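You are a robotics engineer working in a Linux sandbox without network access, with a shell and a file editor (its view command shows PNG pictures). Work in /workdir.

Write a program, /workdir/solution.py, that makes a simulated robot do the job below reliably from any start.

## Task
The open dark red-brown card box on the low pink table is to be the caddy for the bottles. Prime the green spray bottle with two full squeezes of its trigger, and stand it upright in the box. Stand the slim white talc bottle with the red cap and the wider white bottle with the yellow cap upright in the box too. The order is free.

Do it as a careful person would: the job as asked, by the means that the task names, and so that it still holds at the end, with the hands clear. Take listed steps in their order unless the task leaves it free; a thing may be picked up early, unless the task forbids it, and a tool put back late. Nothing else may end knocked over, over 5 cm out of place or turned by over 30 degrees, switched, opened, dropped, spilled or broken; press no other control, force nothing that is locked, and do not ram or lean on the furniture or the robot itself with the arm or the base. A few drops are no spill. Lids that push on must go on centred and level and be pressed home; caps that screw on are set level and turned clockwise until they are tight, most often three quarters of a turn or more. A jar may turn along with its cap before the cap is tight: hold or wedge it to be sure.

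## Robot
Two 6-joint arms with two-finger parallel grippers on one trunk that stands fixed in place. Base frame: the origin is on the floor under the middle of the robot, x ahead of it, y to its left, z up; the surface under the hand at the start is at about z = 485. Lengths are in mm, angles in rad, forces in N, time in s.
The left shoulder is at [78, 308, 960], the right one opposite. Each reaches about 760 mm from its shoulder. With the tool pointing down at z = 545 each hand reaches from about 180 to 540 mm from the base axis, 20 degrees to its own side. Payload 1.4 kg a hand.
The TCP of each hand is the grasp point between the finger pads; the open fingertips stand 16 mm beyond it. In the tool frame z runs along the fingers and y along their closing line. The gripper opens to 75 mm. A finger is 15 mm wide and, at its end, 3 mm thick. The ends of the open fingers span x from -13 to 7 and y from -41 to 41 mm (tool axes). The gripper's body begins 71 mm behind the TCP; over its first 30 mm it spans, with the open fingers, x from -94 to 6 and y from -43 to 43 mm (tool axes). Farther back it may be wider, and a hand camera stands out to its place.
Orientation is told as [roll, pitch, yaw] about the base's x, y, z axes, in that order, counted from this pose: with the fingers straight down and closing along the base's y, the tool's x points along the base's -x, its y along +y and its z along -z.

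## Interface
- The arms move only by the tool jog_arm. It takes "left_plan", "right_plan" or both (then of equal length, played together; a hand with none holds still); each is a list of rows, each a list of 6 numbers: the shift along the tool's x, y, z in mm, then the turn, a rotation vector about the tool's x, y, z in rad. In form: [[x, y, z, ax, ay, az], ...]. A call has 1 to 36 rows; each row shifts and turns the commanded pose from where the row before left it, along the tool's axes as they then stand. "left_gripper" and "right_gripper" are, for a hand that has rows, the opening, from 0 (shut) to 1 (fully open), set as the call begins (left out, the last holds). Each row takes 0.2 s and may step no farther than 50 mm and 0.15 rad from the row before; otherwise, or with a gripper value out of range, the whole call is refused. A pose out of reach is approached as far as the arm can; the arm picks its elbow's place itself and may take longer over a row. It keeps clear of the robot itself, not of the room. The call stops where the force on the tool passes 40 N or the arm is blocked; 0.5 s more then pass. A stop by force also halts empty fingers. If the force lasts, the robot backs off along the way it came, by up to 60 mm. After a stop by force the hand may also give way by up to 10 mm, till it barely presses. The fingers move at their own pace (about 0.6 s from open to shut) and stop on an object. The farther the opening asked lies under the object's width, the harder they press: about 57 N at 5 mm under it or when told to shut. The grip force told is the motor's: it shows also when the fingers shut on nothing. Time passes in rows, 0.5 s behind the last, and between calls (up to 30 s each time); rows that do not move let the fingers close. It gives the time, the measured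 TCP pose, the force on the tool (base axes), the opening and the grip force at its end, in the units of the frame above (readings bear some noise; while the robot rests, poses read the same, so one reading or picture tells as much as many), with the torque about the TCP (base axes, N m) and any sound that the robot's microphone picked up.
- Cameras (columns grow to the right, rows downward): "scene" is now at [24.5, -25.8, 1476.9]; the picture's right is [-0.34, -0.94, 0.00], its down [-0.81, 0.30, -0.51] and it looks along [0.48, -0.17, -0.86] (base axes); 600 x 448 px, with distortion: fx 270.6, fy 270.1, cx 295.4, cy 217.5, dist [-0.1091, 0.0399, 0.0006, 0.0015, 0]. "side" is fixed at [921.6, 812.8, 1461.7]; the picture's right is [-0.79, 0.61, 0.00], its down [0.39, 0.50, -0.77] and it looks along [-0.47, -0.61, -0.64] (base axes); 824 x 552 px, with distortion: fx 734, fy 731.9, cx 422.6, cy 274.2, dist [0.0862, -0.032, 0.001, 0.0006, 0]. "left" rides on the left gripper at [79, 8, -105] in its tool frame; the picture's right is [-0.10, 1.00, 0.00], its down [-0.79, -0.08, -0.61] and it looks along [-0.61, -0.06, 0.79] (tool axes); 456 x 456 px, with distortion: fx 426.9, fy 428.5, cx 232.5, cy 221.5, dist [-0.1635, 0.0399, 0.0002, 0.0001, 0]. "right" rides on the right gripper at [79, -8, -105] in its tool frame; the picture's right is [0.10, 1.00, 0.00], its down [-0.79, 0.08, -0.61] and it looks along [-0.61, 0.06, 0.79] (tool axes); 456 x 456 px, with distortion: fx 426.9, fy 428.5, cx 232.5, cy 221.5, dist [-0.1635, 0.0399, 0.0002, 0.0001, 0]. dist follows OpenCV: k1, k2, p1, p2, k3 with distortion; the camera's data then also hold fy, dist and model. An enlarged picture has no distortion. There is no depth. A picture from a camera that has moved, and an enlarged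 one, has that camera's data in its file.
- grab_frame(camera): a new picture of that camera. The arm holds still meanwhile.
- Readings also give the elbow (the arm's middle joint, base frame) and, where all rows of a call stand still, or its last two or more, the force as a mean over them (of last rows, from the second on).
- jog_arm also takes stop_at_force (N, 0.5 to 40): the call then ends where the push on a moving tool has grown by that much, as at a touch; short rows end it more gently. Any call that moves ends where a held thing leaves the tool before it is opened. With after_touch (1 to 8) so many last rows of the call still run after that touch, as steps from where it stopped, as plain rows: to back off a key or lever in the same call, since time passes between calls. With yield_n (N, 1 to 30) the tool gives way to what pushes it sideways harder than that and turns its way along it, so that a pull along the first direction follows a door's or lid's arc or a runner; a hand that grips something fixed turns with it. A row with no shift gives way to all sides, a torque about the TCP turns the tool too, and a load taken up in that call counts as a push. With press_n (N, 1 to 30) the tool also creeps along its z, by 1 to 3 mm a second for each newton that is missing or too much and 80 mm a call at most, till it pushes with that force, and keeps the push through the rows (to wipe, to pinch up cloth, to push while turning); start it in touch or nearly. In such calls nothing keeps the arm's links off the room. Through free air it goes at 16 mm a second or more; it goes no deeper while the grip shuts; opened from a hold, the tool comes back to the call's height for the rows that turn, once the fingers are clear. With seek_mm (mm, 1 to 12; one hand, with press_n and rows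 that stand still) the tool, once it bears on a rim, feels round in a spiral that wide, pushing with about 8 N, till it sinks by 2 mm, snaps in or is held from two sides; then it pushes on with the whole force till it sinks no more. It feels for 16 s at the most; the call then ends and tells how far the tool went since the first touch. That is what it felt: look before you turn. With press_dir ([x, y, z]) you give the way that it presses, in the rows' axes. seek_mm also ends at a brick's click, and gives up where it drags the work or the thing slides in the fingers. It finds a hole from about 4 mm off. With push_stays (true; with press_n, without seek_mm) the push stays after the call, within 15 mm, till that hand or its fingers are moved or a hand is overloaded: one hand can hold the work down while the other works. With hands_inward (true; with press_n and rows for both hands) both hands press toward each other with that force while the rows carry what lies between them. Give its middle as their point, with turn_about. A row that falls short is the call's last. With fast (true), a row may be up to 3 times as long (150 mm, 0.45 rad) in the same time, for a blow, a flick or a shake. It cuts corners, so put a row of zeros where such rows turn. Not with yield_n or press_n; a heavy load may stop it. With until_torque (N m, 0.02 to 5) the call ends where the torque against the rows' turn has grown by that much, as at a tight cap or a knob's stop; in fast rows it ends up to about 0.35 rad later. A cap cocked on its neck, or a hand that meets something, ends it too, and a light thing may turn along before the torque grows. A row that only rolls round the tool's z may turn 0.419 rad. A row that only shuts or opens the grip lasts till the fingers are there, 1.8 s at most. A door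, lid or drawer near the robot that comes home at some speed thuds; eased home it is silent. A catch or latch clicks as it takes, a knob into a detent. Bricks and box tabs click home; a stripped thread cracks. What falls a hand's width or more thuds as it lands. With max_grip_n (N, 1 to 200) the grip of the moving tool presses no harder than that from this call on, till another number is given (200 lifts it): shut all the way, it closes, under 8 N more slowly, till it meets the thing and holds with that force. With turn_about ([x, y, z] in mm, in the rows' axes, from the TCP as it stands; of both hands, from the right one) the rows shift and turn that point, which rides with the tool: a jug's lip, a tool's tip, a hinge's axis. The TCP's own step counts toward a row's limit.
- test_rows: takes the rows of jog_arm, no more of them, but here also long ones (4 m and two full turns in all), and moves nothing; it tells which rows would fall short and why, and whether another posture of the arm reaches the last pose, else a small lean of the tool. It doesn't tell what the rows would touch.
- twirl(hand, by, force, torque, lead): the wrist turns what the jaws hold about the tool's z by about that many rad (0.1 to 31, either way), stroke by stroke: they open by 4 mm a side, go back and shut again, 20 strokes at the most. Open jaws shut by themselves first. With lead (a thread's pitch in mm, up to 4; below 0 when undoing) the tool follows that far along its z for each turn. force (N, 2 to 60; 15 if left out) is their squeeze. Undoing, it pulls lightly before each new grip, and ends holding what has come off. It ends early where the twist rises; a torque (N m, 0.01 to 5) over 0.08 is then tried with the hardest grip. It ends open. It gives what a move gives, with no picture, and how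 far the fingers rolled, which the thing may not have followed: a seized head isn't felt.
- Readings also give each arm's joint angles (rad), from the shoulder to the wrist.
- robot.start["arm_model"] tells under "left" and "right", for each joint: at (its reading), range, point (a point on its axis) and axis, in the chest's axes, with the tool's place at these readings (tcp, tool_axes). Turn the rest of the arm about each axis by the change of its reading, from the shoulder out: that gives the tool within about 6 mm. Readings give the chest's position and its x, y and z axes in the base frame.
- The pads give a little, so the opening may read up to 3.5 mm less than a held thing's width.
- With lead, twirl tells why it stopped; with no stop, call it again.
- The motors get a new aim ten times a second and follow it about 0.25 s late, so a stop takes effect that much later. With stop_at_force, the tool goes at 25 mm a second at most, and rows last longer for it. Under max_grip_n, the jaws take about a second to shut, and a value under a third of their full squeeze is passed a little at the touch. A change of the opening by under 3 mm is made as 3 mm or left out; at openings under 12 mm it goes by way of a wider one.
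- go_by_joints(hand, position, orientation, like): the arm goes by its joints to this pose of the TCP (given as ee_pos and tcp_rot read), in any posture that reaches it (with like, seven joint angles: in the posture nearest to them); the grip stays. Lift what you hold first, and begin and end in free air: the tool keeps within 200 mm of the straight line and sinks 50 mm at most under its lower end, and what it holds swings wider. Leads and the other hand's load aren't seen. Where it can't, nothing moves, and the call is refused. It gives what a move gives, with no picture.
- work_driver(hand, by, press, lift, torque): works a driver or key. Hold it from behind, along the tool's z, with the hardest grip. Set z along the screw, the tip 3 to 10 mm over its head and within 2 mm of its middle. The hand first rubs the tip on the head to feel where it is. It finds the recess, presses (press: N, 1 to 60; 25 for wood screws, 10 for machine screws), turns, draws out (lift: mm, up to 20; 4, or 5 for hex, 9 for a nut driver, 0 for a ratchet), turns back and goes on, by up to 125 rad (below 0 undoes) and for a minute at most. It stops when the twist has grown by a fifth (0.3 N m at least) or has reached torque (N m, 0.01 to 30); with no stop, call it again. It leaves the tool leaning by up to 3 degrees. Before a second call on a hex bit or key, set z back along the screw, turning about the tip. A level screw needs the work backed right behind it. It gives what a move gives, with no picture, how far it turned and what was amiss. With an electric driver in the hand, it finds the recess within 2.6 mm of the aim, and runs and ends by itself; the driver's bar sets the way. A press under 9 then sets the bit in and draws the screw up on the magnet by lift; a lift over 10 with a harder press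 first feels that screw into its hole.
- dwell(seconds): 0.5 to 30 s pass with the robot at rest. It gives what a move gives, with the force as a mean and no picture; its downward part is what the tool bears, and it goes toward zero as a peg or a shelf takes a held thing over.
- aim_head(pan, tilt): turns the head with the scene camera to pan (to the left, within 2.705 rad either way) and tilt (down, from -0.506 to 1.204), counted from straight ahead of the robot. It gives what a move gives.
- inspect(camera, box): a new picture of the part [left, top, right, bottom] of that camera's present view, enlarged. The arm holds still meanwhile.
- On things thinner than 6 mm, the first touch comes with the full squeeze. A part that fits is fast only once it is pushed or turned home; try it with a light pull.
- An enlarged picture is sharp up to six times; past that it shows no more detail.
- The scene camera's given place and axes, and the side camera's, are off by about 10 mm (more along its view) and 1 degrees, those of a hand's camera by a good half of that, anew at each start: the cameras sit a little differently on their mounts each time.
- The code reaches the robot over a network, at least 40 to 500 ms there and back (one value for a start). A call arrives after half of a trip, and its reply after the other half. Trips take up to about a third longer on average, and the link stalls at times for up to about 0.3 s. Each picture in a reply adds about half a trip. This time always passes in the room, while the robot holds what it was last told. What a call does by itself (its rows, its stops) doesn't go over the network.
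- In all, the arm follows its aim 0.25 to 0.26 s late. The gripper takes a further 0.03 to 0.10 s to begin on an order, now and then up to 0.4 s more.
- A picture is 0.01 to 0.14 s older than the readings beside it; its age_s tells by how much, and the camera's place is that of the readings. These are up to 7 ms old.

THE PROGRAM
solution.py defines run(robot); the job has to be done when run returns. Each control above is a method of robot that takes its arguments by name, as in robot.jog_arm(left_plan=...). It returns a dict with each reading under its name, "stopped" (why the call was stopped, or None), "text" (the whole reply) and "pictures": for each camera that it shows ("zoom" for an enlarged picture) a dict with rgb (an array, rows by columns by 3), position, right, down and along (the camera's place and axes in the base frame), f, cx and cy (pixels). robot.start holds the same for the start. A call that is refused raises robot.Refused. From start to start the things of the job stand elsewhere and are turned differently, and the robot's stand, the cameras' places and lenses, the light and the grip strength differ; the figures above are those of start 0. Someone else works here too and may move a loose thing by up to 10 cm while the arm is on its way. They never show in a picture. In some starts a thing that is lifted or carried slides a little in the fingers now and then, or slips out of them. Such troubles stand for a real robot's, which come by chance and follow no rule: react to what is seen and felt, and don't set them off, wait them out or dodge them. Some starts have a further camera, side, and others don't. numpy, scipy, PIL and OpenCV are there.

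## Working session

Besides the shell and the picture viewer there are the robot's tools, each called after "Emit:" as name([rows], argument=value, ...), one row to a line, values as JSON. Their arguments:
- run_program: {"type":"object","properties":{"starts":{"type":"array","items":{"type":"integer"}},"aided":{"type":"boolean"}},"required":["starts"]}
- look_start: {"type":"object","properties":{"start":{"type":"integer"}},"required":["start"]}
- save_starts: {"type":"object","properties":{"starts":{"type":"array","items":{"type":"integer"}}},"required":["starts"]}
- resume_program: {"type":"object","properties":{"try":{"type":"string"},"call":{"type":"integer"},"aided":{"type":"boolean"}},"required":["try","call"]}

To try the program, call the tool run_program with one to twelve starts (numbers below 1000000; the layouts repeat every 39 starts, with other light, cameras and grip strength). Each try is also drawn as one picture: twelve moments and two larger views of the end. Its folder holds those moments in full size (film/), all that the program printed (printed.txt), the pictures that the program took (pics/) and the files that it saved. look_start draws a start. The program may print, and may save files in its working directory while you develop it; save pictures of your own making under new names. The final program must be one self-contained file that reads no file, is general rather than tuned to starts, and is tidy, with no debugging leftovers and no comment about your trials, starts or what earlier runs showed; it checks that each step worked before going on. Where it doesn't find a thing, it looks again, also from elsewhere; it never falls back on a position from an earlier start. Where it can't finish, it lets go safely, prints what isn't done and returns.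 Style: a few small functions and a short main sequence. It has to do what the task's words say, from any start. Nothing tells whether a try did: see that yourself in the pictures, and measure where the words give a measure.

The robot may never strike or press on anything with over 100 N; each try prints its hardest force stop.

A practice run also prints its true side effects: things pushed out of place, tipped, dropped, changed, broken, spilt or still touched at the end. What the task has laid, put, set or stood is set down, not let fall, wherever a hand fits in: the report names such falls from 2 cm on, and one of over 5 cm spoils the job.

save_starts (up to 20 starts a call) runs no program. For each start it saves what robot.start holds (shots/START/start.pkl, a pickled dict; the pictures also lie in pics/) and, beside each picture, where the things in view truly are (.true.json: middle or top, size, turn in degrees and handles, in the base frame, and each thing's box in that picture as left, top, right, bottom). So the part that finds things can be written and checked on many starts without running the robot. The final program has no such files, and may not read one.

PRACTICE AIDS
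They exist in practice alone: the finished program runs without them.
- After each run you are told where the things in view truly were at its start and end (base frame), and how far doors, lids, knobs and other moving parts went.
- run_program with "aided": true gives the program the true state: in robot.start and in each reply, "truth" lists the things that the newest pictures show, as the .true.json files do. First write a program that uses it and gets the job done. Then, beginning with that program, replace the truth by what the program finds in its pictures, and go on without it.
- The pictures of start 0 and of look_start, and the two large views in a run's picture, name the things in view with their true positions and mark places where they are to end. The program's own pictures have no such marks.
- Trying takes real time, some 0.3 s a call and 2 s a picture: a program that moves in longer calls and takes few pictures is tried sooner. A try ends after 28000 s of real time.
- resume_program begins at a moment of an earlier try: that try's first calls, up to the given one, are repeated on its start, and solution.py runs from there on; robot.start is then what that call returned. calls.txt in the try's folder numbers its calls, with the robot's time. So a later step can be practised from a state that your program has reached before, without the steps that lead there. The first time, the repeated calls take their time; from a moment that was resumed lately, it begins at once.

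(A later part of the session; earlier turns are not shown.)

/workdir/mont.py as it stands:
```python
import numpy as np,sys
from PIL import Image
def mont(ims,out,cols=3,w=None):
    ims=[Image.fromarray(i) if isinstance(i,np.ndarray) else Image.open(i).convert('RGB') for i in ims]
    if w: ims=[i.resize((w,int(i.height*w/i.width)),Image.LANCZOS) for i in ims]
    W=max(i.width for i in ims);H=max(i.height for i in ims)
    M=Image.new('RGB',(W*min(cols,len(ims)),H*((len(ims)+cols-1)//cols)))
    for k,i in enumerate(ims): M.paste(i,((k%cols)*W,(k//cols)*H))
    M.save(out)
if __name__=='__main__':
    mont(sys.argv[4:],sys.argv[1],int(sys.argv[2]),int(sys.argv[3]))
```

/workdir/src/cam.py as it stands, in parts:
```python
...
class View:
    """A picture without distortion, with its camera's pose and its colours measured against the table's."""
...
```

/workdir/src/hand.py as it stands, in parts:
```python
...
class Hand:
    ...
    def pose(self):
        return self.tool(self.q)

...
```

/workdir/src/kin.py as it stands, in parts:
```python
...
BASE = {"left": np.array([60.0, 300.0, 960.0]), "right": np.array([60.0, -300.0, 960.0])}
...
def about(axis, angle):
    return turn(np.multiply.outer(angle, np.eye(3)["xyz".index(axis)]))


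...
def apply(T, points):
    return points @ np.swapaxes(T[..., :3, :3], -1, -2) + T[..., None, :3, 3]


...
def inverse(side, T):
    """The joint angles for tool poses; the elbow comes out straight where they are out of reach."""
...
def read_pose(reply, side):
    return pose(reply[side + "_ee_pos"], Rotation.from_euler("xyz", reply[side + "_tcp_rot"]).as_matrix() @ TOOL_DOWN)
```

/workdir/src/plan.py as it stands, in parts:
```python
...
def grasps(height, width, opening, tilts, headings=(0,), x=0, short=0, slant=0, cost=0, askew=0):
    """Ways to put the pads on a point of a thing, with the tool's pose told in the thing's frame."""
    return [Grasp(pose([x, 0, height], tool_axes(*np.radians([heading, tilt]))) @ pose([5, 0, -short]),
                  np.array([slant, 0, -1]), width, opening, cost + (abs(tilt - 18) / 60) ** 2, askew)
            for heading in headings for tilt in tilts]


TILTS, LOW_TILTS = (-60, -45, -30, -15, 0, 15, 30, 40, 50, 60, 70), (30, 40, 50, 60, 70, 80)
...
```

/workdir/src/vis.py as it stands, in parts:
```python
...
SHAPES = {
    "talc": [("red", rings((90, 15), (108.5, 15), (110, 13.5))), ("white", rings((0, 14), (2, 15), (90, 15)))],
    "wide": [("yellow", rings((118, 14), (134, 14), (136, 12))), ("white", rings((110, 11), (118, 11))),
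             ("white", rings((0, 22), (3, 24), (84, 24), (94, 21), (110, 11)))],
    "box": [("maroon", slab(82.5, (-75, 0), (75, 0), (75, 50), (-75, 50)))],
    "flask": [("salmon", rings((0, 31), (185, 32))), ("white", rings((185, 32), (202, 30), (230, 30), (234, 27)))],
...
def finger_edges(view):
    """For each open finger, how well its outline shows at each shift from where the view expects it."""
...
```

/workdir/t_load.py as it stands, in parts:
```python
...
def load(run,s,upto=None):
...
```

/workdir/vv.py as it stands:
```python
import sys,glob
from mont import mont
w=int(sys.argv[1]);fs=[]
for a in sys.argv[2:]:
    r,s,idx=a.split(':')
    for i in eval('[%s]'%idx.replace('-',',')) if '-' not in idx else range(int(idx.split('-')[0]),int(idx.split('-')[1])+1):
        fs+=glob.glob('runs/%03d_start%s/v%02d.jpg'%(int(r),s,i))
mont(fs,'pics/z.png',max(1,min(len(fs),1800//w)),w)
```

```bash
cd /workdir; python vv.py 400 20:106:38-42 20:105:17,18,21; grep "sight" runs/020_start106/log.txt | cut -c1-170 | head -24
```

```text
  15    31  sight 1 l box  q 0.74 m 2.5 s 0.7 [-28.4  -9.3  -8.8] [-2.   2.6  2.3] E [ 0.  -0.1 -0.3 -1.1  2.3  2.4] [10.7  1.9 -0. ] 
  21    47  sight 2 r box  q 0.51 m 2.6 s 0.8 [-14.4  -5.5 -18.4] [-0.9  3.7  1.7] E [ 0.1 -0.4 -0.5 -2.7 -1.5  0.8] [-13.3  -0.1   0.3] 
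  30    60  sight 3 r flask  q 0.88 m 2.0 s 1.3 [-0.4 -4.2  7.7] [-0.2  1.8 -1.7] E [ 0.  -0.3 -0.5 -4.  -1.5  1. ] [-17.5  -2.   -2.6] 
  35    79  sight 6 l wide  q 0.72 m 4.4 s 0.4 [-11.4  -6.6  -2.5] [ 0.8 -1.1  0.7] E [ 0.  -0.3 -0.3 -0.9  2.   3.3] [20.9  8.6  1.2] 
  39    87  sight 7 l wide  q 0.58 m 2.4 s 1.7 [ 3.3 -3.3  3.8] [ 1.6 -1.5  0.4] E [-0.1 -0.2 -0.5 -0.4  1.4  2.3] [21.5 14.1 -1.4] 
  43    92  sight 8 l wide  q 0.77 m 0.7 s 1.4 [0.  0.1 2. ] [ 0.4 -0.8  0.3] E [-0.2 -0.2 -0.6 -0.2  1.2  2.1] [22.8 14.6 -2.4] 
  54   109  sight 12 l box  q 0.99 m 0.2 s 6.6 [1.9 1.4 0.7] [-0.2 -0.3  0.1] E [-0.3 -0.2 -0.5  0.1  1.1  2.2] [23.4 13.6 -1.6] 
  73   132  sight 14 l wide  q 0.69 m 3.4 s 1.8 [-0.5  0.7  3.7] [1.  1.1 5.4] E [-0.4 -0.1 -0.5 -0.2  0.7  2.3] [24.9 15.  -5. ] 
  83   159  sight 16 l spray  q 0.63 m 2.7 s 1.0 [-6.3  7.4 -8.2] [ 0.2  0.  -0.3] E [-0.4 -0.3 -0.9 -0.1  0.5  2.2] [27.8 11.2 -0.9] 
  88   168  sight 17 l spray  q 0.39 m 3.1 s 1.8 [-3.  -3.4  3.5] [-0.3 -1.8  2.8] E [-0.7 -0.3 -0.9  0.5 -0.1  2.9] [33.1 16.8 -1.1] 
  92   174  sight 18 l spray  q 0.45 m 0.7 s 1.9 [ 0.6 -0.1  1.6] [-0.2 -0.5  1.4] E [-0.9 -0.2 -0.9  0.6 -0.2  3.1] [33.7 18.6 -1.5] 
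 102   188  sight 21 l spray  q 0.46 m 0.8 s 1.9 [-7.9  6.6  0.9] [0.3 0.1 0.1] E [-1.  -0.2 -0.9  0.4 -0.3  3. ] [35.6 17.1 -2. ] 
 106   194  sight 22 l spray  q 0.47 m 0.2 s 2.2 [ 2.3 -1.3  0.1] [-0.4 -0.1 -1.9] E [-0.9 -0.2 -0.8  0.4 -0.2  3.1] [35.  16.9 -2.2] 
 125   236  sight 26 l talc  q 0.74 m 0.5 s 1.2 [-3.2 -7.1  1.8] [-0.3  0.2  0.3] E [-1.  -0.2 -0.7  0.5  0.3  3.1] [37.7 21.  -3. ] 
 129   244  sight 27 l talc  q 0.57 m 1.3 s 2.0 [ 4.6  7.4 -1.2] [ 0.7 -0.   0.4] E [-1.1 -0.3 -0.6  0.4 -0.1  3.2] [35.3 15.8 -3.5] 
 133   249  sight 28 l talc  q 0.51 m 0.5 s 1.7 [ 0.5 -0.6  0.2] [ 0.6 -0.8 -0.1] E [-1.1 -0.3 -0.7  0.4 -0.4  2.9] [35.6 16.6 -4.1] 
 144   269  sight 32 l box UNSEEN q 0.00 m 0.0 s 12.0 [0. 0. 0.] [0. 0. 0.] E [-1.1 -0.3 -0.7  0.4 -0.4  2.9] [35.6 16.6 -4.1] 
 149   276  sight 34 l box  q 0.85 m 1.0 s 3.5 [-4.6 -7.9 -7. ] [-0.1  0.9 -0.5] E [-0.8 -0.4 -0.7  0.4  0.5  2.4] [34.1 18.7 -3.3] 
 169   303  sight 36 l talc  q 0.72 m 4.1 s 2.3 [ 3.2 -9.1  4. ] [0.1 2.2 0.7] E [-0.8 -0.  -0.6 -0.5  1.   2.7] [32.4 21.4 -6.8] 
 179   326  sight 38 l spray  q 0.64 m 2.8 s 0.9 [ 2.4  9.2 -8.6] [ 0.2 -0.6  0.6] E [-1.  -0.3 -1.1  0.4  0.5  2.8] [32.1 17.2 -2.2] 
 183   334  sight 39 l spray  q 0.59 m 4.5 s 1.6 [ 5.  -2.1  1.3] [-0.3  2.5  0.6] E [-1.  -0.3 -1.4  0.   0.7  3.2] [24.5 19.3 -6.6] 
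 188   341  sight 40 l spray  q 0.51 m 4.2 s 1.3 [ 1.6 -1.6  2.7] [ 0.5  2.4 -0.5] E [-0.9 -0.3 -1.5 -0.4  0.9  3. ] [ 20.7  20.1 -11.4] 
 204   373  sight 43 l box  q 0.75 m 0.9 s 0.7 [-3.1 -6.7  1.4] [-0.9 -1.  -0.7] E [-0.7 -0.5 -1.6  1.2  1.   3. ] [29.4 18.4 -9.5] 
 207   376  sight 44 l spray UNSEEN q 0.17 m 6.8 s 2.2 [  3.2   9.5 -12.4] [0.4 0.3 3.9] E [-0.7 -0.5 -1.6  1.2  1.   3. ] [29.4 18.4 -9.5] 
```

View /workdir/pics/z.png

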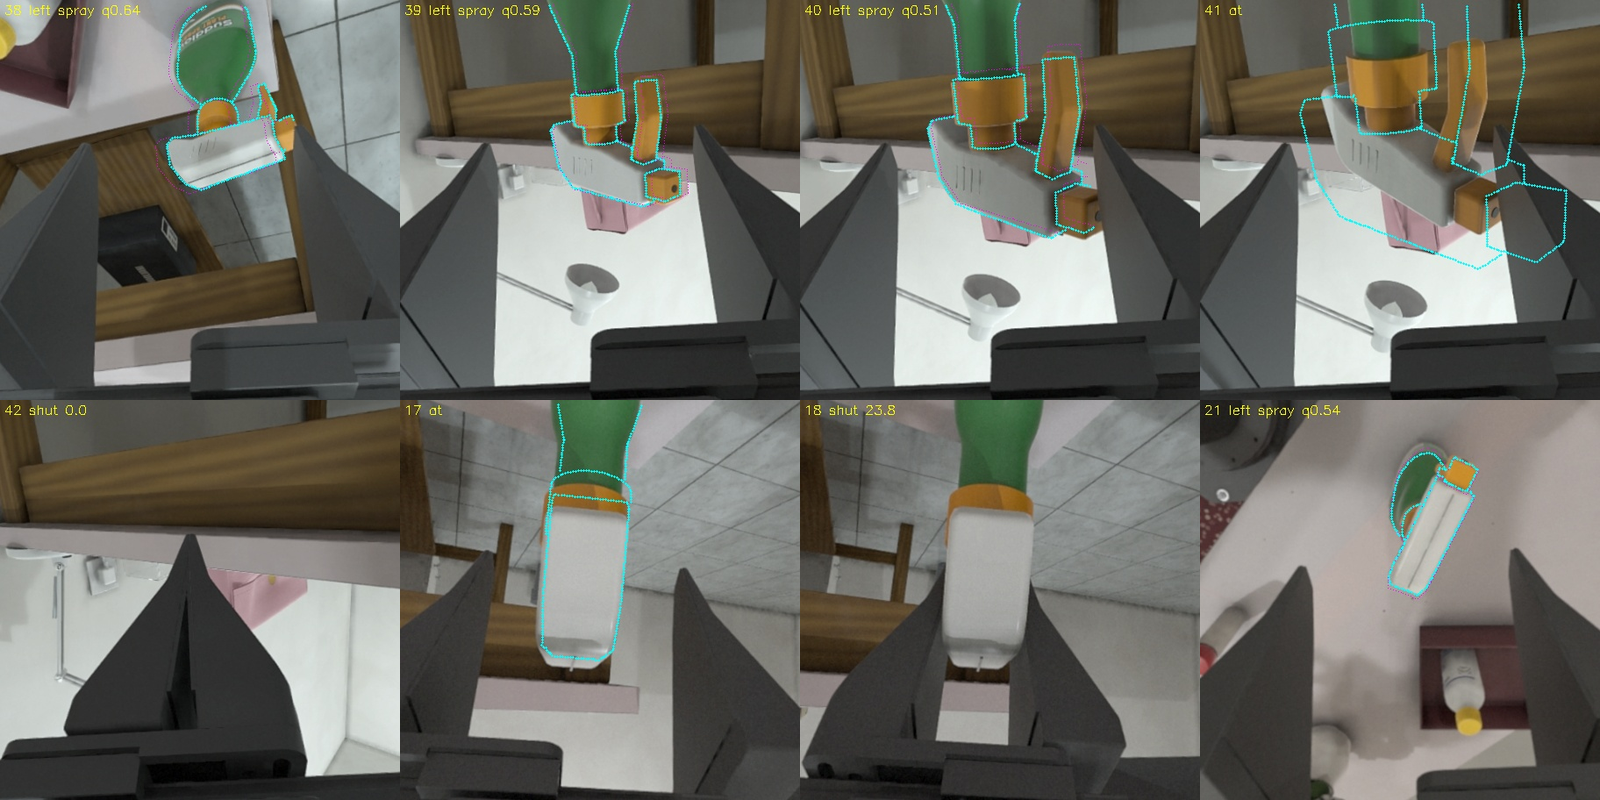

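```bash
cd /workdir; cat > t_lee.py <<'EOF'
exec(''.join(open(f'src/{n}.py').read() for n in('kin','cam','vis','hand','plan')))
np.set_printoptions(suppress=True,linewidth=200,precision=0)
rng=np.random.default_rng(0)
pts=[]
for _,p in SHAPES['spray'][2:]:
    i,j=np.triu_indices(len(p),1);pts+=[p[i]*a+p[j]*(1-a) for a in np.linspace(0,1,15)]
pts=np.vstack(pts)
for slant in(.6,0):
  for heading in(0,180):
    print('slant',slant,'heading',heading,TILTS)
    for sk in (0,15,30,37,45):
        o=[]
        for g in grasps(210,22,75,TILTS,(heading,)):
            x,y,z=apply(inv(pose(rotation=about('z',np.radians(sk)))@g.pose),pts).T
            ins=(z<18)&(x>-8-.9*(15-z))&(x<9+slant*(15-z))
            o.append(37.5-abs(y[ins]).max())
        print('  ',sk,np.array(o))
EOF
python t_lee.py
```

```text
slant 0.6 heading 0 (-60, -45, -30, -15, 0, 15, 30, 40, 50, 60, 70)
   0 [26. 26. 26. 26. 26. 26. 26. 26. 26. 26. 26.]
   15 [17. 17. 17. 18. 18. 16. 16. 16. 16. 16. 16.]
   30 [ 8.  9.  9. 10.  7.  6.  3.  3.  3.  3.  3.]
   37 [ 5.  6.  6.  6.  3. -0. -3. -3. -3. -3. -3.]
   45 [ 2.  2.  3. -1. -1. -8. -8. -8. -8. -8. -8.]
slant 0.6 heading 180 (-60, -45, -30, -15, 0, 15, 30, 40, 50, 60, 70)
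   0 [26. 26. 26. 26. 26. 26. 26. 26. 26. 26. 26.]
   15 [16. 16. 16. 16. 19. 18. 17. 17. 17. 17. 16.]
   30 [ 3.  3.  3.  6.  8. 10.  9.  9.  9.  8.  8.]
   37 [-3. -3. -3.  0.  3.  6.  6.  6.  5.  5.  4.]
   45 [-8. -8. -8. -8. -1.  2.  3.  2.  2.  2.  1.]
slant 0 heading 0 (-60, -45, -30, -15, 0, 15, 30, 40, 50, 60, 70)
   0 [26. 26. 26. 26. 26. 26. 26. 26. 26. 26. 26.]
   15 [17. 17. 17. 18. 20. 21. 20. 18. 16. 16. 16.]
   30 [ 8.  9.  9. 10. 12. 14. 11.  7.  6.  4.  3.]
   37 [ 5.  6.  6.  7.  9. 11.  6.  3.  3. -3. -3.]
   45 [ 2.  2.  2.  4.  4.  4. -1. -1. -6. -8. -8.]
slant 0 heading 180 (-60, -45, -30, -15, 0, 15, 30, 40, 50, 60, 70)
   0 [26. 26. 26. 26. 26. 26. 26. 26. 26. 26. 26.]
   15 [16. 16. 16. 16. 19. 21. 20. 19. 19. 18. 17.]
   30 [ 3.  3.  3.  6.  8. 13. 13. 12. 10. 10.  9.]
   37 [-3. -3. -3.  0.  3.  8.  9.  8.  7.  7.  6.]
   45 [-8. -8. -8. -8. -1.  2.  5.  4.  4.  3.  3.]
```

```bash
cd /workdir; cat > t_rng.py <<'EOF'
exec(''.join(open(f'src/{n}.py').read() for n in('kin','cam','vis','hand','plan')))
import pickle
np.set_printoptions(suppress=True,linewidth=200,precision=2)
for s in (0,23,218,107,230):
    S=pickle.load(open(f'shots/{s}/start.pkl','rb'))
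    for side in BASE:
        print(s,side,[j['range'] for j in S['arm_model'][side]['joints']] if 'joints' in S['arm_model'][side] else S['arm_model'][side],S[side+'_joint angles'],inverse(side,read_pose(S,side)))
EOF
python t_rng.py | cut -c1-420; grep -h "out of reach" runs/01[1-9]*/log.txt runs/020*/log.txt | grep TEXT | sed 's/.*joint/joint/' | cut -c1-8 | sort | uniq -c; grep -c "TEXT.*out of reach" runs/019*/log.txt runs/020*/log.txt
```

```text
0 left {'at': [-0.41452, 0.7552, 0.0, 1.76104, 0.63652, 1.58144, -0.40893], 'range': [[-2.58309, 3.01942], [-1.53589, 2.05949], [0.0, 0.0], [0.03491, 3.05433], [-1.53589, 1.53589], [0.03491, 3.10669], [-2.05949, 2.05949]], 'point': [[60.0, 300.0, -40.9], [78.3, 308.0, 0.0], [78.3, 308.0, 0.0], [243.9, 380.9, 192.2], [419.7, 458.3, 28.7], [455.1, 473.9, -45.7], [418.5, 458.2, -80.6]], 'axis': [[0.0, 0.0, -1.0], [-0.40
0 right {'at': [0.0651, 0.42621, 0.0, 2.04151, 0.68155, 1.56364, 0.06632], 'range': [[-2.58309, 3.01942], [-1.53589, 2.05949], [0.0, 0.0], [0.03491, 3.05433], [-1.53589, 1.53589], [0.03491, 3.10669], [-2.05949, 2.05949]], 'point': [[60.0, -300.0, -40.9], [80.0, -298.7, 0.0], [80.0, -298.7, 0.0], [188.9, -291.6, 240.4], [388.2, -278.6, 86.4], [427.1, -276.1, 12.1], [387.4, -278.4, -22.9]], 'axis': [[0.0, 0.0, 1.0], [-
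23 left {'at': [0.6826, 0.69167, 0.0, 1.64288, 0.8046, 1.57568, 0.68504], 'range': [[-2.58309, 3.01942], [-1.53589, 2.05949], [0.0, 0.0], [0.03491, 3.05433], [-1.53589, 1.53589], [0.03491, 3.10669], [-2.05949, 2.05949]], 'point': [[60.0, 300.0, -40.9], [75.5, 287.4, 0.0], [75.5, 287.4, 0.0], [206.2, 181.1, 203.3], [375.7, 43.3, 77.2], [406.5, 18.3, 3.3], [376.0, 43.3, -32.1]], 'axis': [[0.0, 0.0, -1.0], [0.6308, 0.77
23 right {'at': [0.13683, 0.64612, 0.0, 1.71007, 0.77981, 1.56399, 0.13753], 'range': [[-2.58309, 3.01942], [-1.53589, 2.05949], [0.0, 0.0], [0.03491, 3.05433], [-1.53589, 1.53589], [0.03491, 3.10669], [-2.05949, 2.05949]], 'point': [[60.0, -300.0, -40.9], [79.8, -297.2, 0.0], [79.8, -297.2, 0.0], [237.3, -275.6, 210.8], [450.9, -246.1, 80.0], [490.5, -240.7, 6.2], [451.5, -245.8, -29.3]], 'axis': [[0.0, 0.0, 1.0], [
218 left {'at': [0.71035, 0.69726, 0.0, 1.57307, 0.85905, 1.57533, 0.70948], 'range': [[-2.58309, 3.01942], [-1.53589, 2.05949], [0.0, 0.0], [0.03491, 3.05433], [-1.53589, 1.53589], [0.03491, 3.10669], [-2.05949, 2.05949]], 'point': [[60.0, 300.0, -40.9], [75.1, 286.9, 0.0], [75.1, 286.9, 0.0], [203.7, 176.4, 202.4], [375.1, 29.0, 90.6], [405.7, 2.6, 17.1], [376.2, 28.2, -18.7]], 'axis': [[0.0, 0.0, -1.0], [0.6521, 0
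218 right {'at': [0.03805, 0.62971, 0.0, 2.06298, 0.4407, 1.56382, 0.03822], 'range': [[-2.58309, 3.01942], [-1.53589, 2.05949], [0.0, 0.0], [0.03491, 3.05433], [-1.53589, 1.53589], [0.03491, 3.10669], [-2.05949, 2.05949]], 'point': [[60.0, -300.0, -40.9], [80.0, -299.2, 0.0], [80.0, -299.2, 0.0], [235.4, -293.3, 213.4], [395.6, -287.2, 18.7], [435.7, -285.7, -55.0], [396.5, -287.0, -90.6]], 'axis': [[0.0, 0.0, 1.0],
107 left {'at': [0.1761, 0.81367, 0.0, 1.59279, 0.72047, 1.57673, 0.17558], 'range': [[-2.58309, 3.01942], [-1.53589, 2.05949], [0.0, 0.0], [0.03491, 3.05433], [-1.53589, 1.53589], [0.03491, 3.10669], [-2.05949, 2.05949]], 'point': [[60.0, 300.0, -40.9], [79.7, 296.5, 0.0], [79.7, 296.5, 0.0], [268.6, 262.9, 181.3], [474.2, 226.3, 39.8], [514.1, 219.2, -33.6], [475.8, 226.2, -69.4]], 'axis': [[0.0, 0.0, -1.0], [0.175
107 right {'at': [0.48084, 0.6915, 0.0, 1.63258, 0.81071, 1.56259, 0.47787], 'range': [[-2.58309, 3.01942], [-1.53589, 2.05949], [0.0, 0.0], [0.03491, 3.05433], [-1.53589, 1.53589], [0.03491, 3.10669], [-2.05949, 2.05949]], 'point': [[60.0, -300.0, -40.9], [77.7, -290.7, 0.0], [77.7, -290.7, 0.0], [227.0, -212.9, 203.4], [421.8, -111.2, 79.6], [457.3, -92.8, 5.8], [422.4, -110.7, -29.7]], 'axis': [[0.0, 0.0, 1.0], [-
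230 left {'at': [-0.46653, 0.60336, 0.0, 1.69489, 0.8519, 1.579, -0.46321], 'range': [[-2.58309, 3.01942], [-1.53589, 2.05949], [0.0, 0.0], [0.03491, 3.05433], [-1.53589, 1.53589], [0.03491, 3.10669], [-2.05949, 2.05949]], 'point': [[60.0, 300.0, -40.9], [77.9, 309.0, 0.0], [77.9, 309.0, 0.0], [211.7, 376.4, 217.4], [410.7, 476.6, 99.3], [445.4, 494.1, 24.9], [409.7, 476.5, -10.0]], 'axis': [[0.0, 0.0, -1.0], [-0.449
230 right {'at': [0.01047, 0.69813, 0.0, 1.56975, 0.88087, 1.56521, 0.01082], 'range': [[-2.58309, 3.01942], [-1.53589, 2.05949], [0.0, 0.0], [0.03491, 3.05433], [-1.53589, 1.53589], [0.03491, 3.10669], [-2.05949, 2.05949]], 'point': [[60.0, -300.0, -40.9], [80.0, -299.8, 0.0], [80.0, -299.8, 0.0], [249.7, -298.0, 202.2], [476.0, -295.6, 91.0], [515.0, -295.3, 16.7], [475.3, -295.5, -18.3]], 'axis': [[0.0, 0.0, 1.0],
      1   33    
      1   34    
      1   35    
      1   36    
      1   37    
      1   74   1
      1   75   1
      1   76   1
      1   77   1
      1   78   1
      1  176   3
      1  177   3
      1  178   3
      1  179   3
      1  180   3
      1  181   3
      1  182   3
      1  183   3
      1  184   3
      1  185   3
      1  201   3
      1  202   3
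      1  203   3
      1  204   3
      1  205   3
      1  206   3
      1  217   3
      1  218   3
      1  219   3
      1  220   3
      1  224   3
      1  225   3
      1  226   3
      1  227   3
      1  228   3
      1  229   3
      1  230   3
      1  231   3
      1  232   3
      1  233   3
      1  234   3
      1  235   3
      1  236   3
      1  237   3
      1  238   3
      1  239   3
      1  240   3
      1  241   3
      1  242   3
      1  243   3
      1  244   3
      1  245   3
      1  246   3
      1  249   3
      1  250   3
      1  251   3
      1  252   3
      1  253   3
      1  254   3
      1  255   3
      1  256   3
      1  257   3
      1  258   3
      1  259   3
      1  260   3
      1  261   3
      1  262   3
      1  263   3
      1  264   3
      1  265   3
      1  266   3
      1  267   3
      1  268   4
      1  269   4
      1  270   4
      1  271   4
      1  275   4
      1  276   4
      1  277   4
      2  278   4
      1  279   4
      1  281   4
      1  282   4
      1  283   4
      1  284   4
      1  285   4
      1  286   4
      1  287   4
      1  288   4
      1  290   4
      1  291   4
      1  293   4
      1  294   4
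      1  294   5
      1  295   5
      1  296   4
      1  296   5
      1  297   4
      1  297   5
      1  298   5
      1  299   4
      1  299   5
      1  300   5
      1  301   5
      1  302   5
      1  303   5
      1  312   5
      1  313   5
      1  314   5
      1  315   5
      1  316   5
      1  319   4
      1  320   4
      1  321   4
      1  322   4
      1  329   5
      1  330   5
      1  331   5
      1  332   5
      1  333   5
      2  334   5
      1  346   6
      1  347   6
      1  348   6
      1  349   6
      1  350   6
      1  351   6
      1  352   6
      1  353   6
      1  354   6
      1  355   6
      1  362   5
      1  363   5
      1  364   5
      1  365   5
      1  366   5
      1  367   5
      2  368   5
      2  369   5
      1  370   5
      1  371   5
      1  372   5
      2  373   5
      2  374   5
      1  375   5
      1  376   5
      1  377   5
      1  378   5
      1  379   5
      1  379   7
      1  380   5
      1  380   7
      1  381   5
      1  381   7
      1  382   7
      1  383   7
      1  384   7
      1  385   7
      1  386   7
      1  387   7
      1  388   7
      1  395   5
      1  396   5
      1  397   5
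      1  398   5
      1  401   5
      1  402   5
      1  403   5
      1  404   5
      1  405   5
      1  411   8
      1  412   8
      1  413   8
      1  414   8
      1  415   8
      1  416   6
      1  416   8
      1  417   6
      1  417   8
      1  418   6
      1  419   6
      1  420   6
      1  424   6
      1  425   6
      1  426   6
      1  427   6
      1  438   8
      1  439   8
      1  440   8
      1  441   8
      1  442   8
      1  443   8
      1  444   8
      1  445   8
      1  446   8
      1  457   6
      1  458   6
      1  459   6
      1  460   6
      1  461   6
      1  465   6
      1  466   6
      1  466   9
      1  467   6
      1  467   9
      1  468   6
      1  468   9
      1  469   9
      1  470   9
      1  471   9
      1  472   9
      1  473   9
      1  474   9
      1  475   9
      1  487   7
      1  488   7
      1  489   7
      1  490   7
      1  493   7
      1  494   7
      1  495   7
      1  501   9
      1  502   9
      1  503   9
      1  506   7
      1  506  10
      1  507   7
      1  508   7
      1  509   7
      1  510   7
      1  514   7
      1  515   7
      1  516   7
      1  517   7
      1  526  10
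      1  527  10
      1  528  10
      1  529  10
      1  530  10
      1  531  10
      1  532   7
      1  533   7
      1  534   7
      1  535   7
      1  536   8
      1  540   8
      1  541   8
      1  542   8
      1  543   8
      1  552  11
      1  553  11
      1  554  11
      1  555  11
      1  556  11
      1  557  11
      1  561   8
      1  562   8
      1  563   8
      1  564   8
      1  567   8
      1  568   8
      1  569   8
      1  570   8
      1  571   8
      1  577  11
      1  578  11
      1  579  11
      1  580  11
      1  581  11
      1  582  11
      1  587   8
      1  588   8
      1  589   8
      1  590   8
      1  593   8
      1  594   8
      1  595   8
      1  596   8
      1  597   8
      1  603  12
      1  604  12
      1  605  12
      1  606  12
      1  607  12
      1  608  12
      1  612   9
      1  613   9
      1  614   9
      1  615   9
      1  618   9
      1  619   9
      1  620   9
      1  628  12
      1  629  12
      1  630  12
      1  631   9
      1  631  12
      1  632   9
      1  632  12
      1  633   9
      1  634   9
      1  635   9
      1  639   9
      1  640   9
      1  641   9
      1  642   9
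      1  655   9
      1  656   9
      1  657   9
      1  658   9
      1  659  10
      1  678  11
      1  679  11
      1  680  11
      1  681  11
     17 joint 4 
runs/019_start10/log.txt:0
runs/019_start28/log.txt:0
runs/019_start29/log.txt:0
runs/019_start34/log.txt:0
runs/019_start7/log.txt:0
runs/020_start100/log.txt:6
runs/020_start101/log.txt:6
runs/020_start102/log.txt:0
runs/020_start103/log.txt:0
runs/020_start104/log.txt:0
runs/020_start105/log.txt:0
runs/020_start106/log.txt:0
runs/020_start107/log.txt:0
```

```bash
cd /workdir; for f in $(grep -l "TEXT.*out of reach" runs/01[4-9]*/log.txt runs/020*/log.txt); do d=$(dirname $f); echo == $d; n=$(grep "TEXT.*out of reach" $f | tail -1 | awk '{print $1}'); grep "TEXT.*out of reach" $f | tail -1 | cut -c1-200; awk -v n=$n '$1>=n-2 && $1<=n' $d/lead.txt; grep -E "sight [0-9]+ l" $f | tail -1 | sed 's/.*E /E l /' | cut -c1-60;  grep -E "sight [0-9]+ r" $f | tail -1 | sed 's/.*E /E r /'| cut -c1-60; done; cat > t_mx.py <<'EOF'
import glob,re,numpy as np
for d in sorted(glob.glob('runs/01[69]*')+glob.glob('runs/020*')):
    for s in 'lr':
        q=np.array([eval(re.search(r'q (\[.*?\])',l)[1]) for l in open(d+'/lead.txt') if l.split()[1]==s])
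        E=[[float(x) for x in m.split()] for m in re.findall(r'sight \d+ %s .*E \[(.*?)\]'%s,open(d+'/log.txt').read())]
        if len(q) and E: print(d[5:],s,'max q4 %.2f E4 %.2f sum %.2f'%(q[:,3].max(),np.radians(np.median(E,0)[3]),q[:,3].max()+np.radians(np.median(E,0)[3])))
EOF
python t_mx.py | sort -k9 -n | tail -12
```

```text
== runs/014_start22
 185   327 TEXT ["left hand out of reach, approached as far as the arm can: row 2 (row 2: the arm would meet the robot's body; short by 7.0 mm and 0.0 rad)"]
183 l 14 q [-1.13, 0.79, 1.76, 0.22, 0.68, -1.1] lead [0, 0, 0, 0, 0, 0] miss [-0.9 -0.7 75. ]
184 l 14 q [-1.14, 0.79, 1.76, 0.21, 0.68, -1.1] lead [0, 0, 0, 0, 0, 0] miss [-0.9 -0.7 74.9]
185 l 14 q [-1.14, 0.79, 1.76, 0.21, 0.68, -1.1] lead [0, 0, 0, 0, 0, 0] miss [-0.9 -0.7 74.9]
E l [-0.2 -0.2  0.   0.7 -0.3  3.2] [13.1 -2.2  2.4] err [ 1
E r [-0.5  0.1 -0.8  3.3 -0.8 -2.5] [14.2 -6.3 -1.7] err [  
== runs/016_start17
 334   522 TEXT ["right hand out of reach, approached as far as the arm can: row 11 (row 11: the arm would meet the robot's body; short by 4.0 mm and 0.0 rad)"]
334 r 14 q [1.09, 1.02, 2.01, -0.68, -1.11, 0.82] lead [0, 0, 0, 0, 0, 0] miss [ 0.9 -8.5  9.5]
E l [ 0.3  0.2  0.1  3.7 -1.2  2.3] [24.4 10.1 -1.1] err [11
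E r [-1.4  0.1 -1.1  2.3 -0.1 -3.8] [ 0.2 15.6 -1.9] err [20
== runs/016_start31
 181   395 TEXT ["left hand out of reach, approached as far as the arm can: row 1 (row 1: the arm would meet the robot's body; short by 5.0 mm and 0.0 rad)"]
179 l 14 q [-0.9, 1.17, 2.29, -1.5, 0.83, -0.35] lead [0, 0, 0, 0, 0, 0] miss [ 5.3  6.3 21.1]
180 l 14 q [-0.9, 1.17, 2.29, -1.5, 0.83, -0.35] lead [0, 0, 0, 0, 0, 0] miss [ 5.2  6.3 21. ]
181 l 14 q [-0.9, 1.17, 2.29, -1.5, 0.83, -0.35] lead [0, 0, 0, 0, 0, 0] miss [ 5.2  6.3 21. ]
E l [0.1 0.3 0.2 1.3 3.6 0.4] [-11.9 -11.1   0.2] err [-17.1
E r [ 0.2 -1.1  0.4  1.1 -1.2 -0.7] [-1.3 -2.4 -8.3] err [-2
== runs/016_start37
 334   598 TEXT ["right hand out of reach, approached as far as the arm can: row 1 (row 1: the arm would meet the robot's body; short by 6.0 mm and 0.0 rad)"]
332 r 14 q [1.1, 1.09, 1.97, -0.96, -1.0, 0.57] lead [0, 0, 0, 0, 0, 0] miss [ 4.3 -7.6 23.5]
333 r 14 q [1.1, 1.09, 1.97, -0.96, -1.0, 0.57] lead [0, 0, 0, 0, 0, 0] miss [ 4.3 -7.6 23.5]
334 r 14 q [1.1, 1.09, 1.97, -0.96, -1.0, 0.57] lead [0, 0, 0, 0, 0, 0] miss [ 4.2 -7.6 23.5]
E l [-1.3 -0.5 -0.4 -1.4 -1.5  0.8] [-23.3 -14.  -10.3] err 
E r [-0.4 -0.5 -0.5  3.   0.4 -1.9] [-17.2 -19.4  -6.9] err 
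== runs/020_start100
 206   361 TEXT ["left hand out of reach, approached as far as the arm can: row 2 (row 2: the arm would meet the robot's body; short by 6.0 mm and 0.0 rad)"]
204 l 14 q [-1.1, 1.31, 1.82, -0.86, 1.29, -0.79] lead [-3, -10, -4, 4, 5, -4] miss [-0.3 -0.5 70.4]
205 l 14 q [-1.1, 1.31, 1.82, -0.86, 1.29, -0.79] lead [-3, -10, -4, 4, 5, -4] miss [-0.3 -0.6 70.4]
206 l 14 q [-1.1, 1.3, 1.82, -0.86, 1.29, -0.79] lead [-3, -10, -4, 4, 5, -4] miss [-0.4 -0.6 70.4]
E l [-0.5 -0.3  0.   1.8 -2.8  5.8] [-9.5 24.   2.4] 
E r [ 0.  -0.2 -0.7  3.  -1.4 -0.9] [-13.6  19.   -7.3] 
== runs/020_start101
   7    11 TEXT ['left hand out of reach, approached as far as the arm can: row 2 (row 2: joint 4 at its end (1 is at the shoulder); short by 5.0 mm and 0.035 rad)']
5 l 14 q [-0.56, 0.6, 0.99, 1.39, -0.0, -0.57] lead [-3, 10, -4, 4, 5, 4] miss [-9.3 -5.9  6.7]
6 l 14 q [-0.56, 0.59, 1.0, 1.39, -0.0, -0.57] lead [-3, 10, -4, 4, 5, 4] miss [-5.8 -4.   5.2]
7 l 40 q [-0.56, 0.58, 1.01, 1.39, -0.0, -0.57] lead [3, -10, 4, -4, 5, 4] miss [ -66.9 -359.1    5. ]
E l [0.  0.4 0.8 6.5 3.1 2.5] [ 23.3 -16.8   1.1] 
E r [ 0.  -0.2 -0.1  0.6 -0.5 -1.8] [-0.8 -6.8  1.6] 
016_start31 r max q4 1.50 E4 0.01 sum 1.51
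019_start29 r max q4 1.50 E4 0.01 sum 1.51
019_start34 l max q4 1.49 E4 0.02 sum 1.51
020_start101 r max q4 1.50 E4 0.01 sum 1.51
020_start103 l max q4 1.50 E4 0.01 sum 1.51
020_start106 l max q4 1.50 E4 0.01 sum 1.51
019_start10 l max q4 1.49 E4 0.03 sum 1.52
020_start100 r max q4 1.47 E4 0.05 sum 1.52
020_start103 r max q4 1.50 E4 0.04 sum 1.54
020_start102 r max q4 1.49 E4 0.06 sum 1.55
019_start28 l max q4 1.56 E4 0.01 sum 1.57
020_start104 l max q4 1.52 E4 0.05 sum 1.57
```

```bash
cd /workdir; cat > t_fin.py <<'EOF'
exec(''.join(open(f'src/{n}.py').read() for n in('kin','cam','vis','hand','plan')))
import pickle
np.set_printoptions(suppress=True,linewidth=200,precision=1)
rows=[]
for s in list(range(39))+list(range(200,239))+[107]:
    S=pickle.load(open(f'shots/{s}/start.pkl','rb'))
    for side in BASE:
        v=View(S['pictures'][side]);v.pose=inv(read_pose(S,side))@v.pose
        m=finger_edges(v);p=np.array([np.unravel_index(x.argmax(),x.shape)[::-1] for x in m])-50
        rows.append((s,side[0],p.mean(0),p[1]-p[0],m.max((1,2))))
for r in sorted(rows,key=lambda r:r[3][0])[:14]+sorted(rows,key=lambda r:r[3][0])[-14:]: print(*r)
A=np.array([np.r_[r[2],r[3]] for r in rows]);print(np.percentile(A,[2,16,50,84,98],axis=0));print(np.percentile([r[4].min() for r in rows],[0,2,16,50]))
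EOF
python t_fin.py; sed -n '/ 19[5-9] /,/ 215 /p' runs/020_start100/log.txt | cut -c1-190 | head -24
```

```text
206 r [-16.5  36. ] [-51  20] [177.4  93.9]
209 r [-18.5 -17. ] [-47 -42] [244.7 108.8]
210 l [ -1.5 -11. ] [-27  40] [159.9 235.8]
213 l [ 0.5 -3. ] [-25  36] [ 73.7 221.4]
213 r [ 36.5 -22.5] [-25 -31] [103.6  79.2]
236 r [-6.  -9.5] [-22 -35] [243.9 185. ]
220 l [9. 9.] [-20   0] [251.5 161.4]
7 r [ 7.  14.5] [-16  -5] [227.9 261.4]
12 l [-9.   4.5] [-16   1] [238.5 233.6]
23 r [10.  11.5] [-16  11] [183.2 272.7]
32 r [ 4. 17.] [-16  -2] [169.  263.8]
0 r [-9.5 11.5] [-13   5] [244.9 211.5]
14 l [19.5  4. ] [-13  -2] [241.3 249.8]
232 r [9.5 2.5] [-13  11] [203.  174.1]
34 r [ 6.5 17.5] [43 57] [223.5 124.3]
200 l [ 17.5 -18. ] [ 43 -24] [215.  169.6]
231 l [-23.5 -15.5] [43 55] [ 77.9 237. ]
36 r [ 18.  -20.5] [44  9] [109.7 115.6]
235 l [-21.5  26. ] [ 45 -46] [103.8 241.4]
27 r [20. 23.] [46 42] [192.1 132.9]
11 r [21.  25.5] [48 39] [126.4 116.3]
26 l [-24.5 -22.5] [51 55] [ 79.2 182.5]
221 r [-21. -19.] [52 26] [141.7 264.1]
222 l [-24.   -6.5] [52 17] [198.8 194.3]
235 r [24. -1.] [ 52 -12] [ 90.8 105.7]
31 r [19.5  4. ] [53 60] [222.6 105.9]
230 r [18.5 18.5] [61 59] [229.4 102.7]
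107 r [13.5  8. ] [73 68] [179.6  99.1]
[[-24.4 -23.4 -25.  -46.9]
 [-13.4 -12.3  -9.9  -6.8]
 [  1.5   1.8   6.    0. ]
 [ 17.   14.5  29.9  18.8]
 [ 35.6  26.   52.   58.7]]
[ 73.7  80.1 119.1 173. ]
  94   196  hold 21 wide q 0.54 m 0.2 [3.3 0.1 2.2] [0.  0.8 0. ] gap 26.7
  94   196  sight 22 r box  q 0.86 m 1.3 s 4.0 [7.4 8.4 2.8] [ 0.7 -0.6  0.5] E [-0.2 -0.3 -0.5  3.1 -1.7 -1.6] [-10.8  16.4  -7. ] 
  94   196   way r wide r t60 h-28 z198 [654. -22.] room [46, 55, 19] lean 20 0.2s
 110   215  lower r t60 h-28 z123 65/-1 55/3 45/2 36/3 26/-3 16/4 16/-5 12/-1 3/5 3/8 2/6 -> 2 xy [3.3 2.1] gap 26.7
 196   347  grip 46.1 29.1 trig None
 201   356 TEXT ["left hand out of reach, approached as far as the arm can: row 5 (row 5: the arm would meet the robot's body; short by 7.0 mm and 0.0 rad)"]
 202   357 TEXT ["left hand out of reach, approached as far as the arm can: row 2 (row 2: the arm would meet the robot's body; short by 6.0 mm and 0.0 rad)"]
 203   358 TEXT ["left hand out of reach, approached as far as the arm can: row 2 (row 2: the arm would meet the robot's body; short by 6.0 mm and 0.0 rad)"]
 204   359 TEXT ["left hand out of reach, approached as far as the arm can: row 2 (row 2: the arm would meet the robot's body; short by 6.0 mm and 0.0 rad)"]
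 205   360 TEXT ["left hand out of reach, approached as far as the arm can: row 2 (row 2: the arm would meet the robot's body; short by 6.0 mm and 0.0 rad)"]
 206   361 TEXT ["left hand out of reach, approached as far as the arm can: row 2 (row 2: the arm would meet the robot's body; short by 6.0 mm and 0.0 rad)"]
 207   362   way l None l t-0 h-24 z435 [330. 420.] room [-10, 18, 89] lean 0 0.1s
 213   378 map 44 |box [644. -59.]  |flask [ 282. -137.]  |posy [ 462. -183.]  |talc [603. -23.]  |wide [674. -20.]  |spray [509.  21.] 
 213   378 STEP 1s stow spray r t30 h61 z208 askew 0
 213   378   way r None r t10 h-7 z312 [429. -22.] room [94, 69, 70] lean 0 0.1s
 216   385  sight 45 r spray  q 0.54 m 1.3 s 0.9 [-2.9 -3.6 -4.8] [-0.7 -0.8  0.3] E [-0.4 -0.3 -0.8  3.2 -1.2 -1.7] [-10.   16.6  -3.7] 
 216   385   way r None r t30 h71 z264 [520. -85.] room [76, 27, 27] lean 0 0.1s
 218   391  sight 46 r spray  q 0.60 m 1.6 s 1.9 [-2.2 -1.6  2.9] [ 1.4  0.9 -1.1] E [-0.1 -0.3 -0.8  3.  -2.  -2. ] [-9.3 19.2 -4.5] 
 221   395  sight 47 r spray  q 0.51 m 1.1 s 1.5 [-0.8  2.4  1.2] [-0.1  0.1  1.7] E [-0.4 -0.3 -0.8  2.9 -2.1 -1.8] [-10.2  19.4  -5.1] 
 222   397  at [-1.1 -0.9 -0.1]
 225   399  grip 23.8 57.5 trig None
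 228   405   way r spray r t30 h-14 z287 [624. -93.] room [24, 43, 25] lean 6 0.3s
 235   418  hold 50 spray q 0.58 m 1.0 [1.6 0.4 3. ] [0.5 0.9 0. ] gap 23.8
 235   418  sight 51 r box UNSEEN q 0.00 m 0.0 s 12.1 [0. 0. 0.] [0. 0. 0.] E [-0.4 -0.3 -0.8  2.9 -2.1 -1.8] [-10.2  19.4  -5.1] 
```

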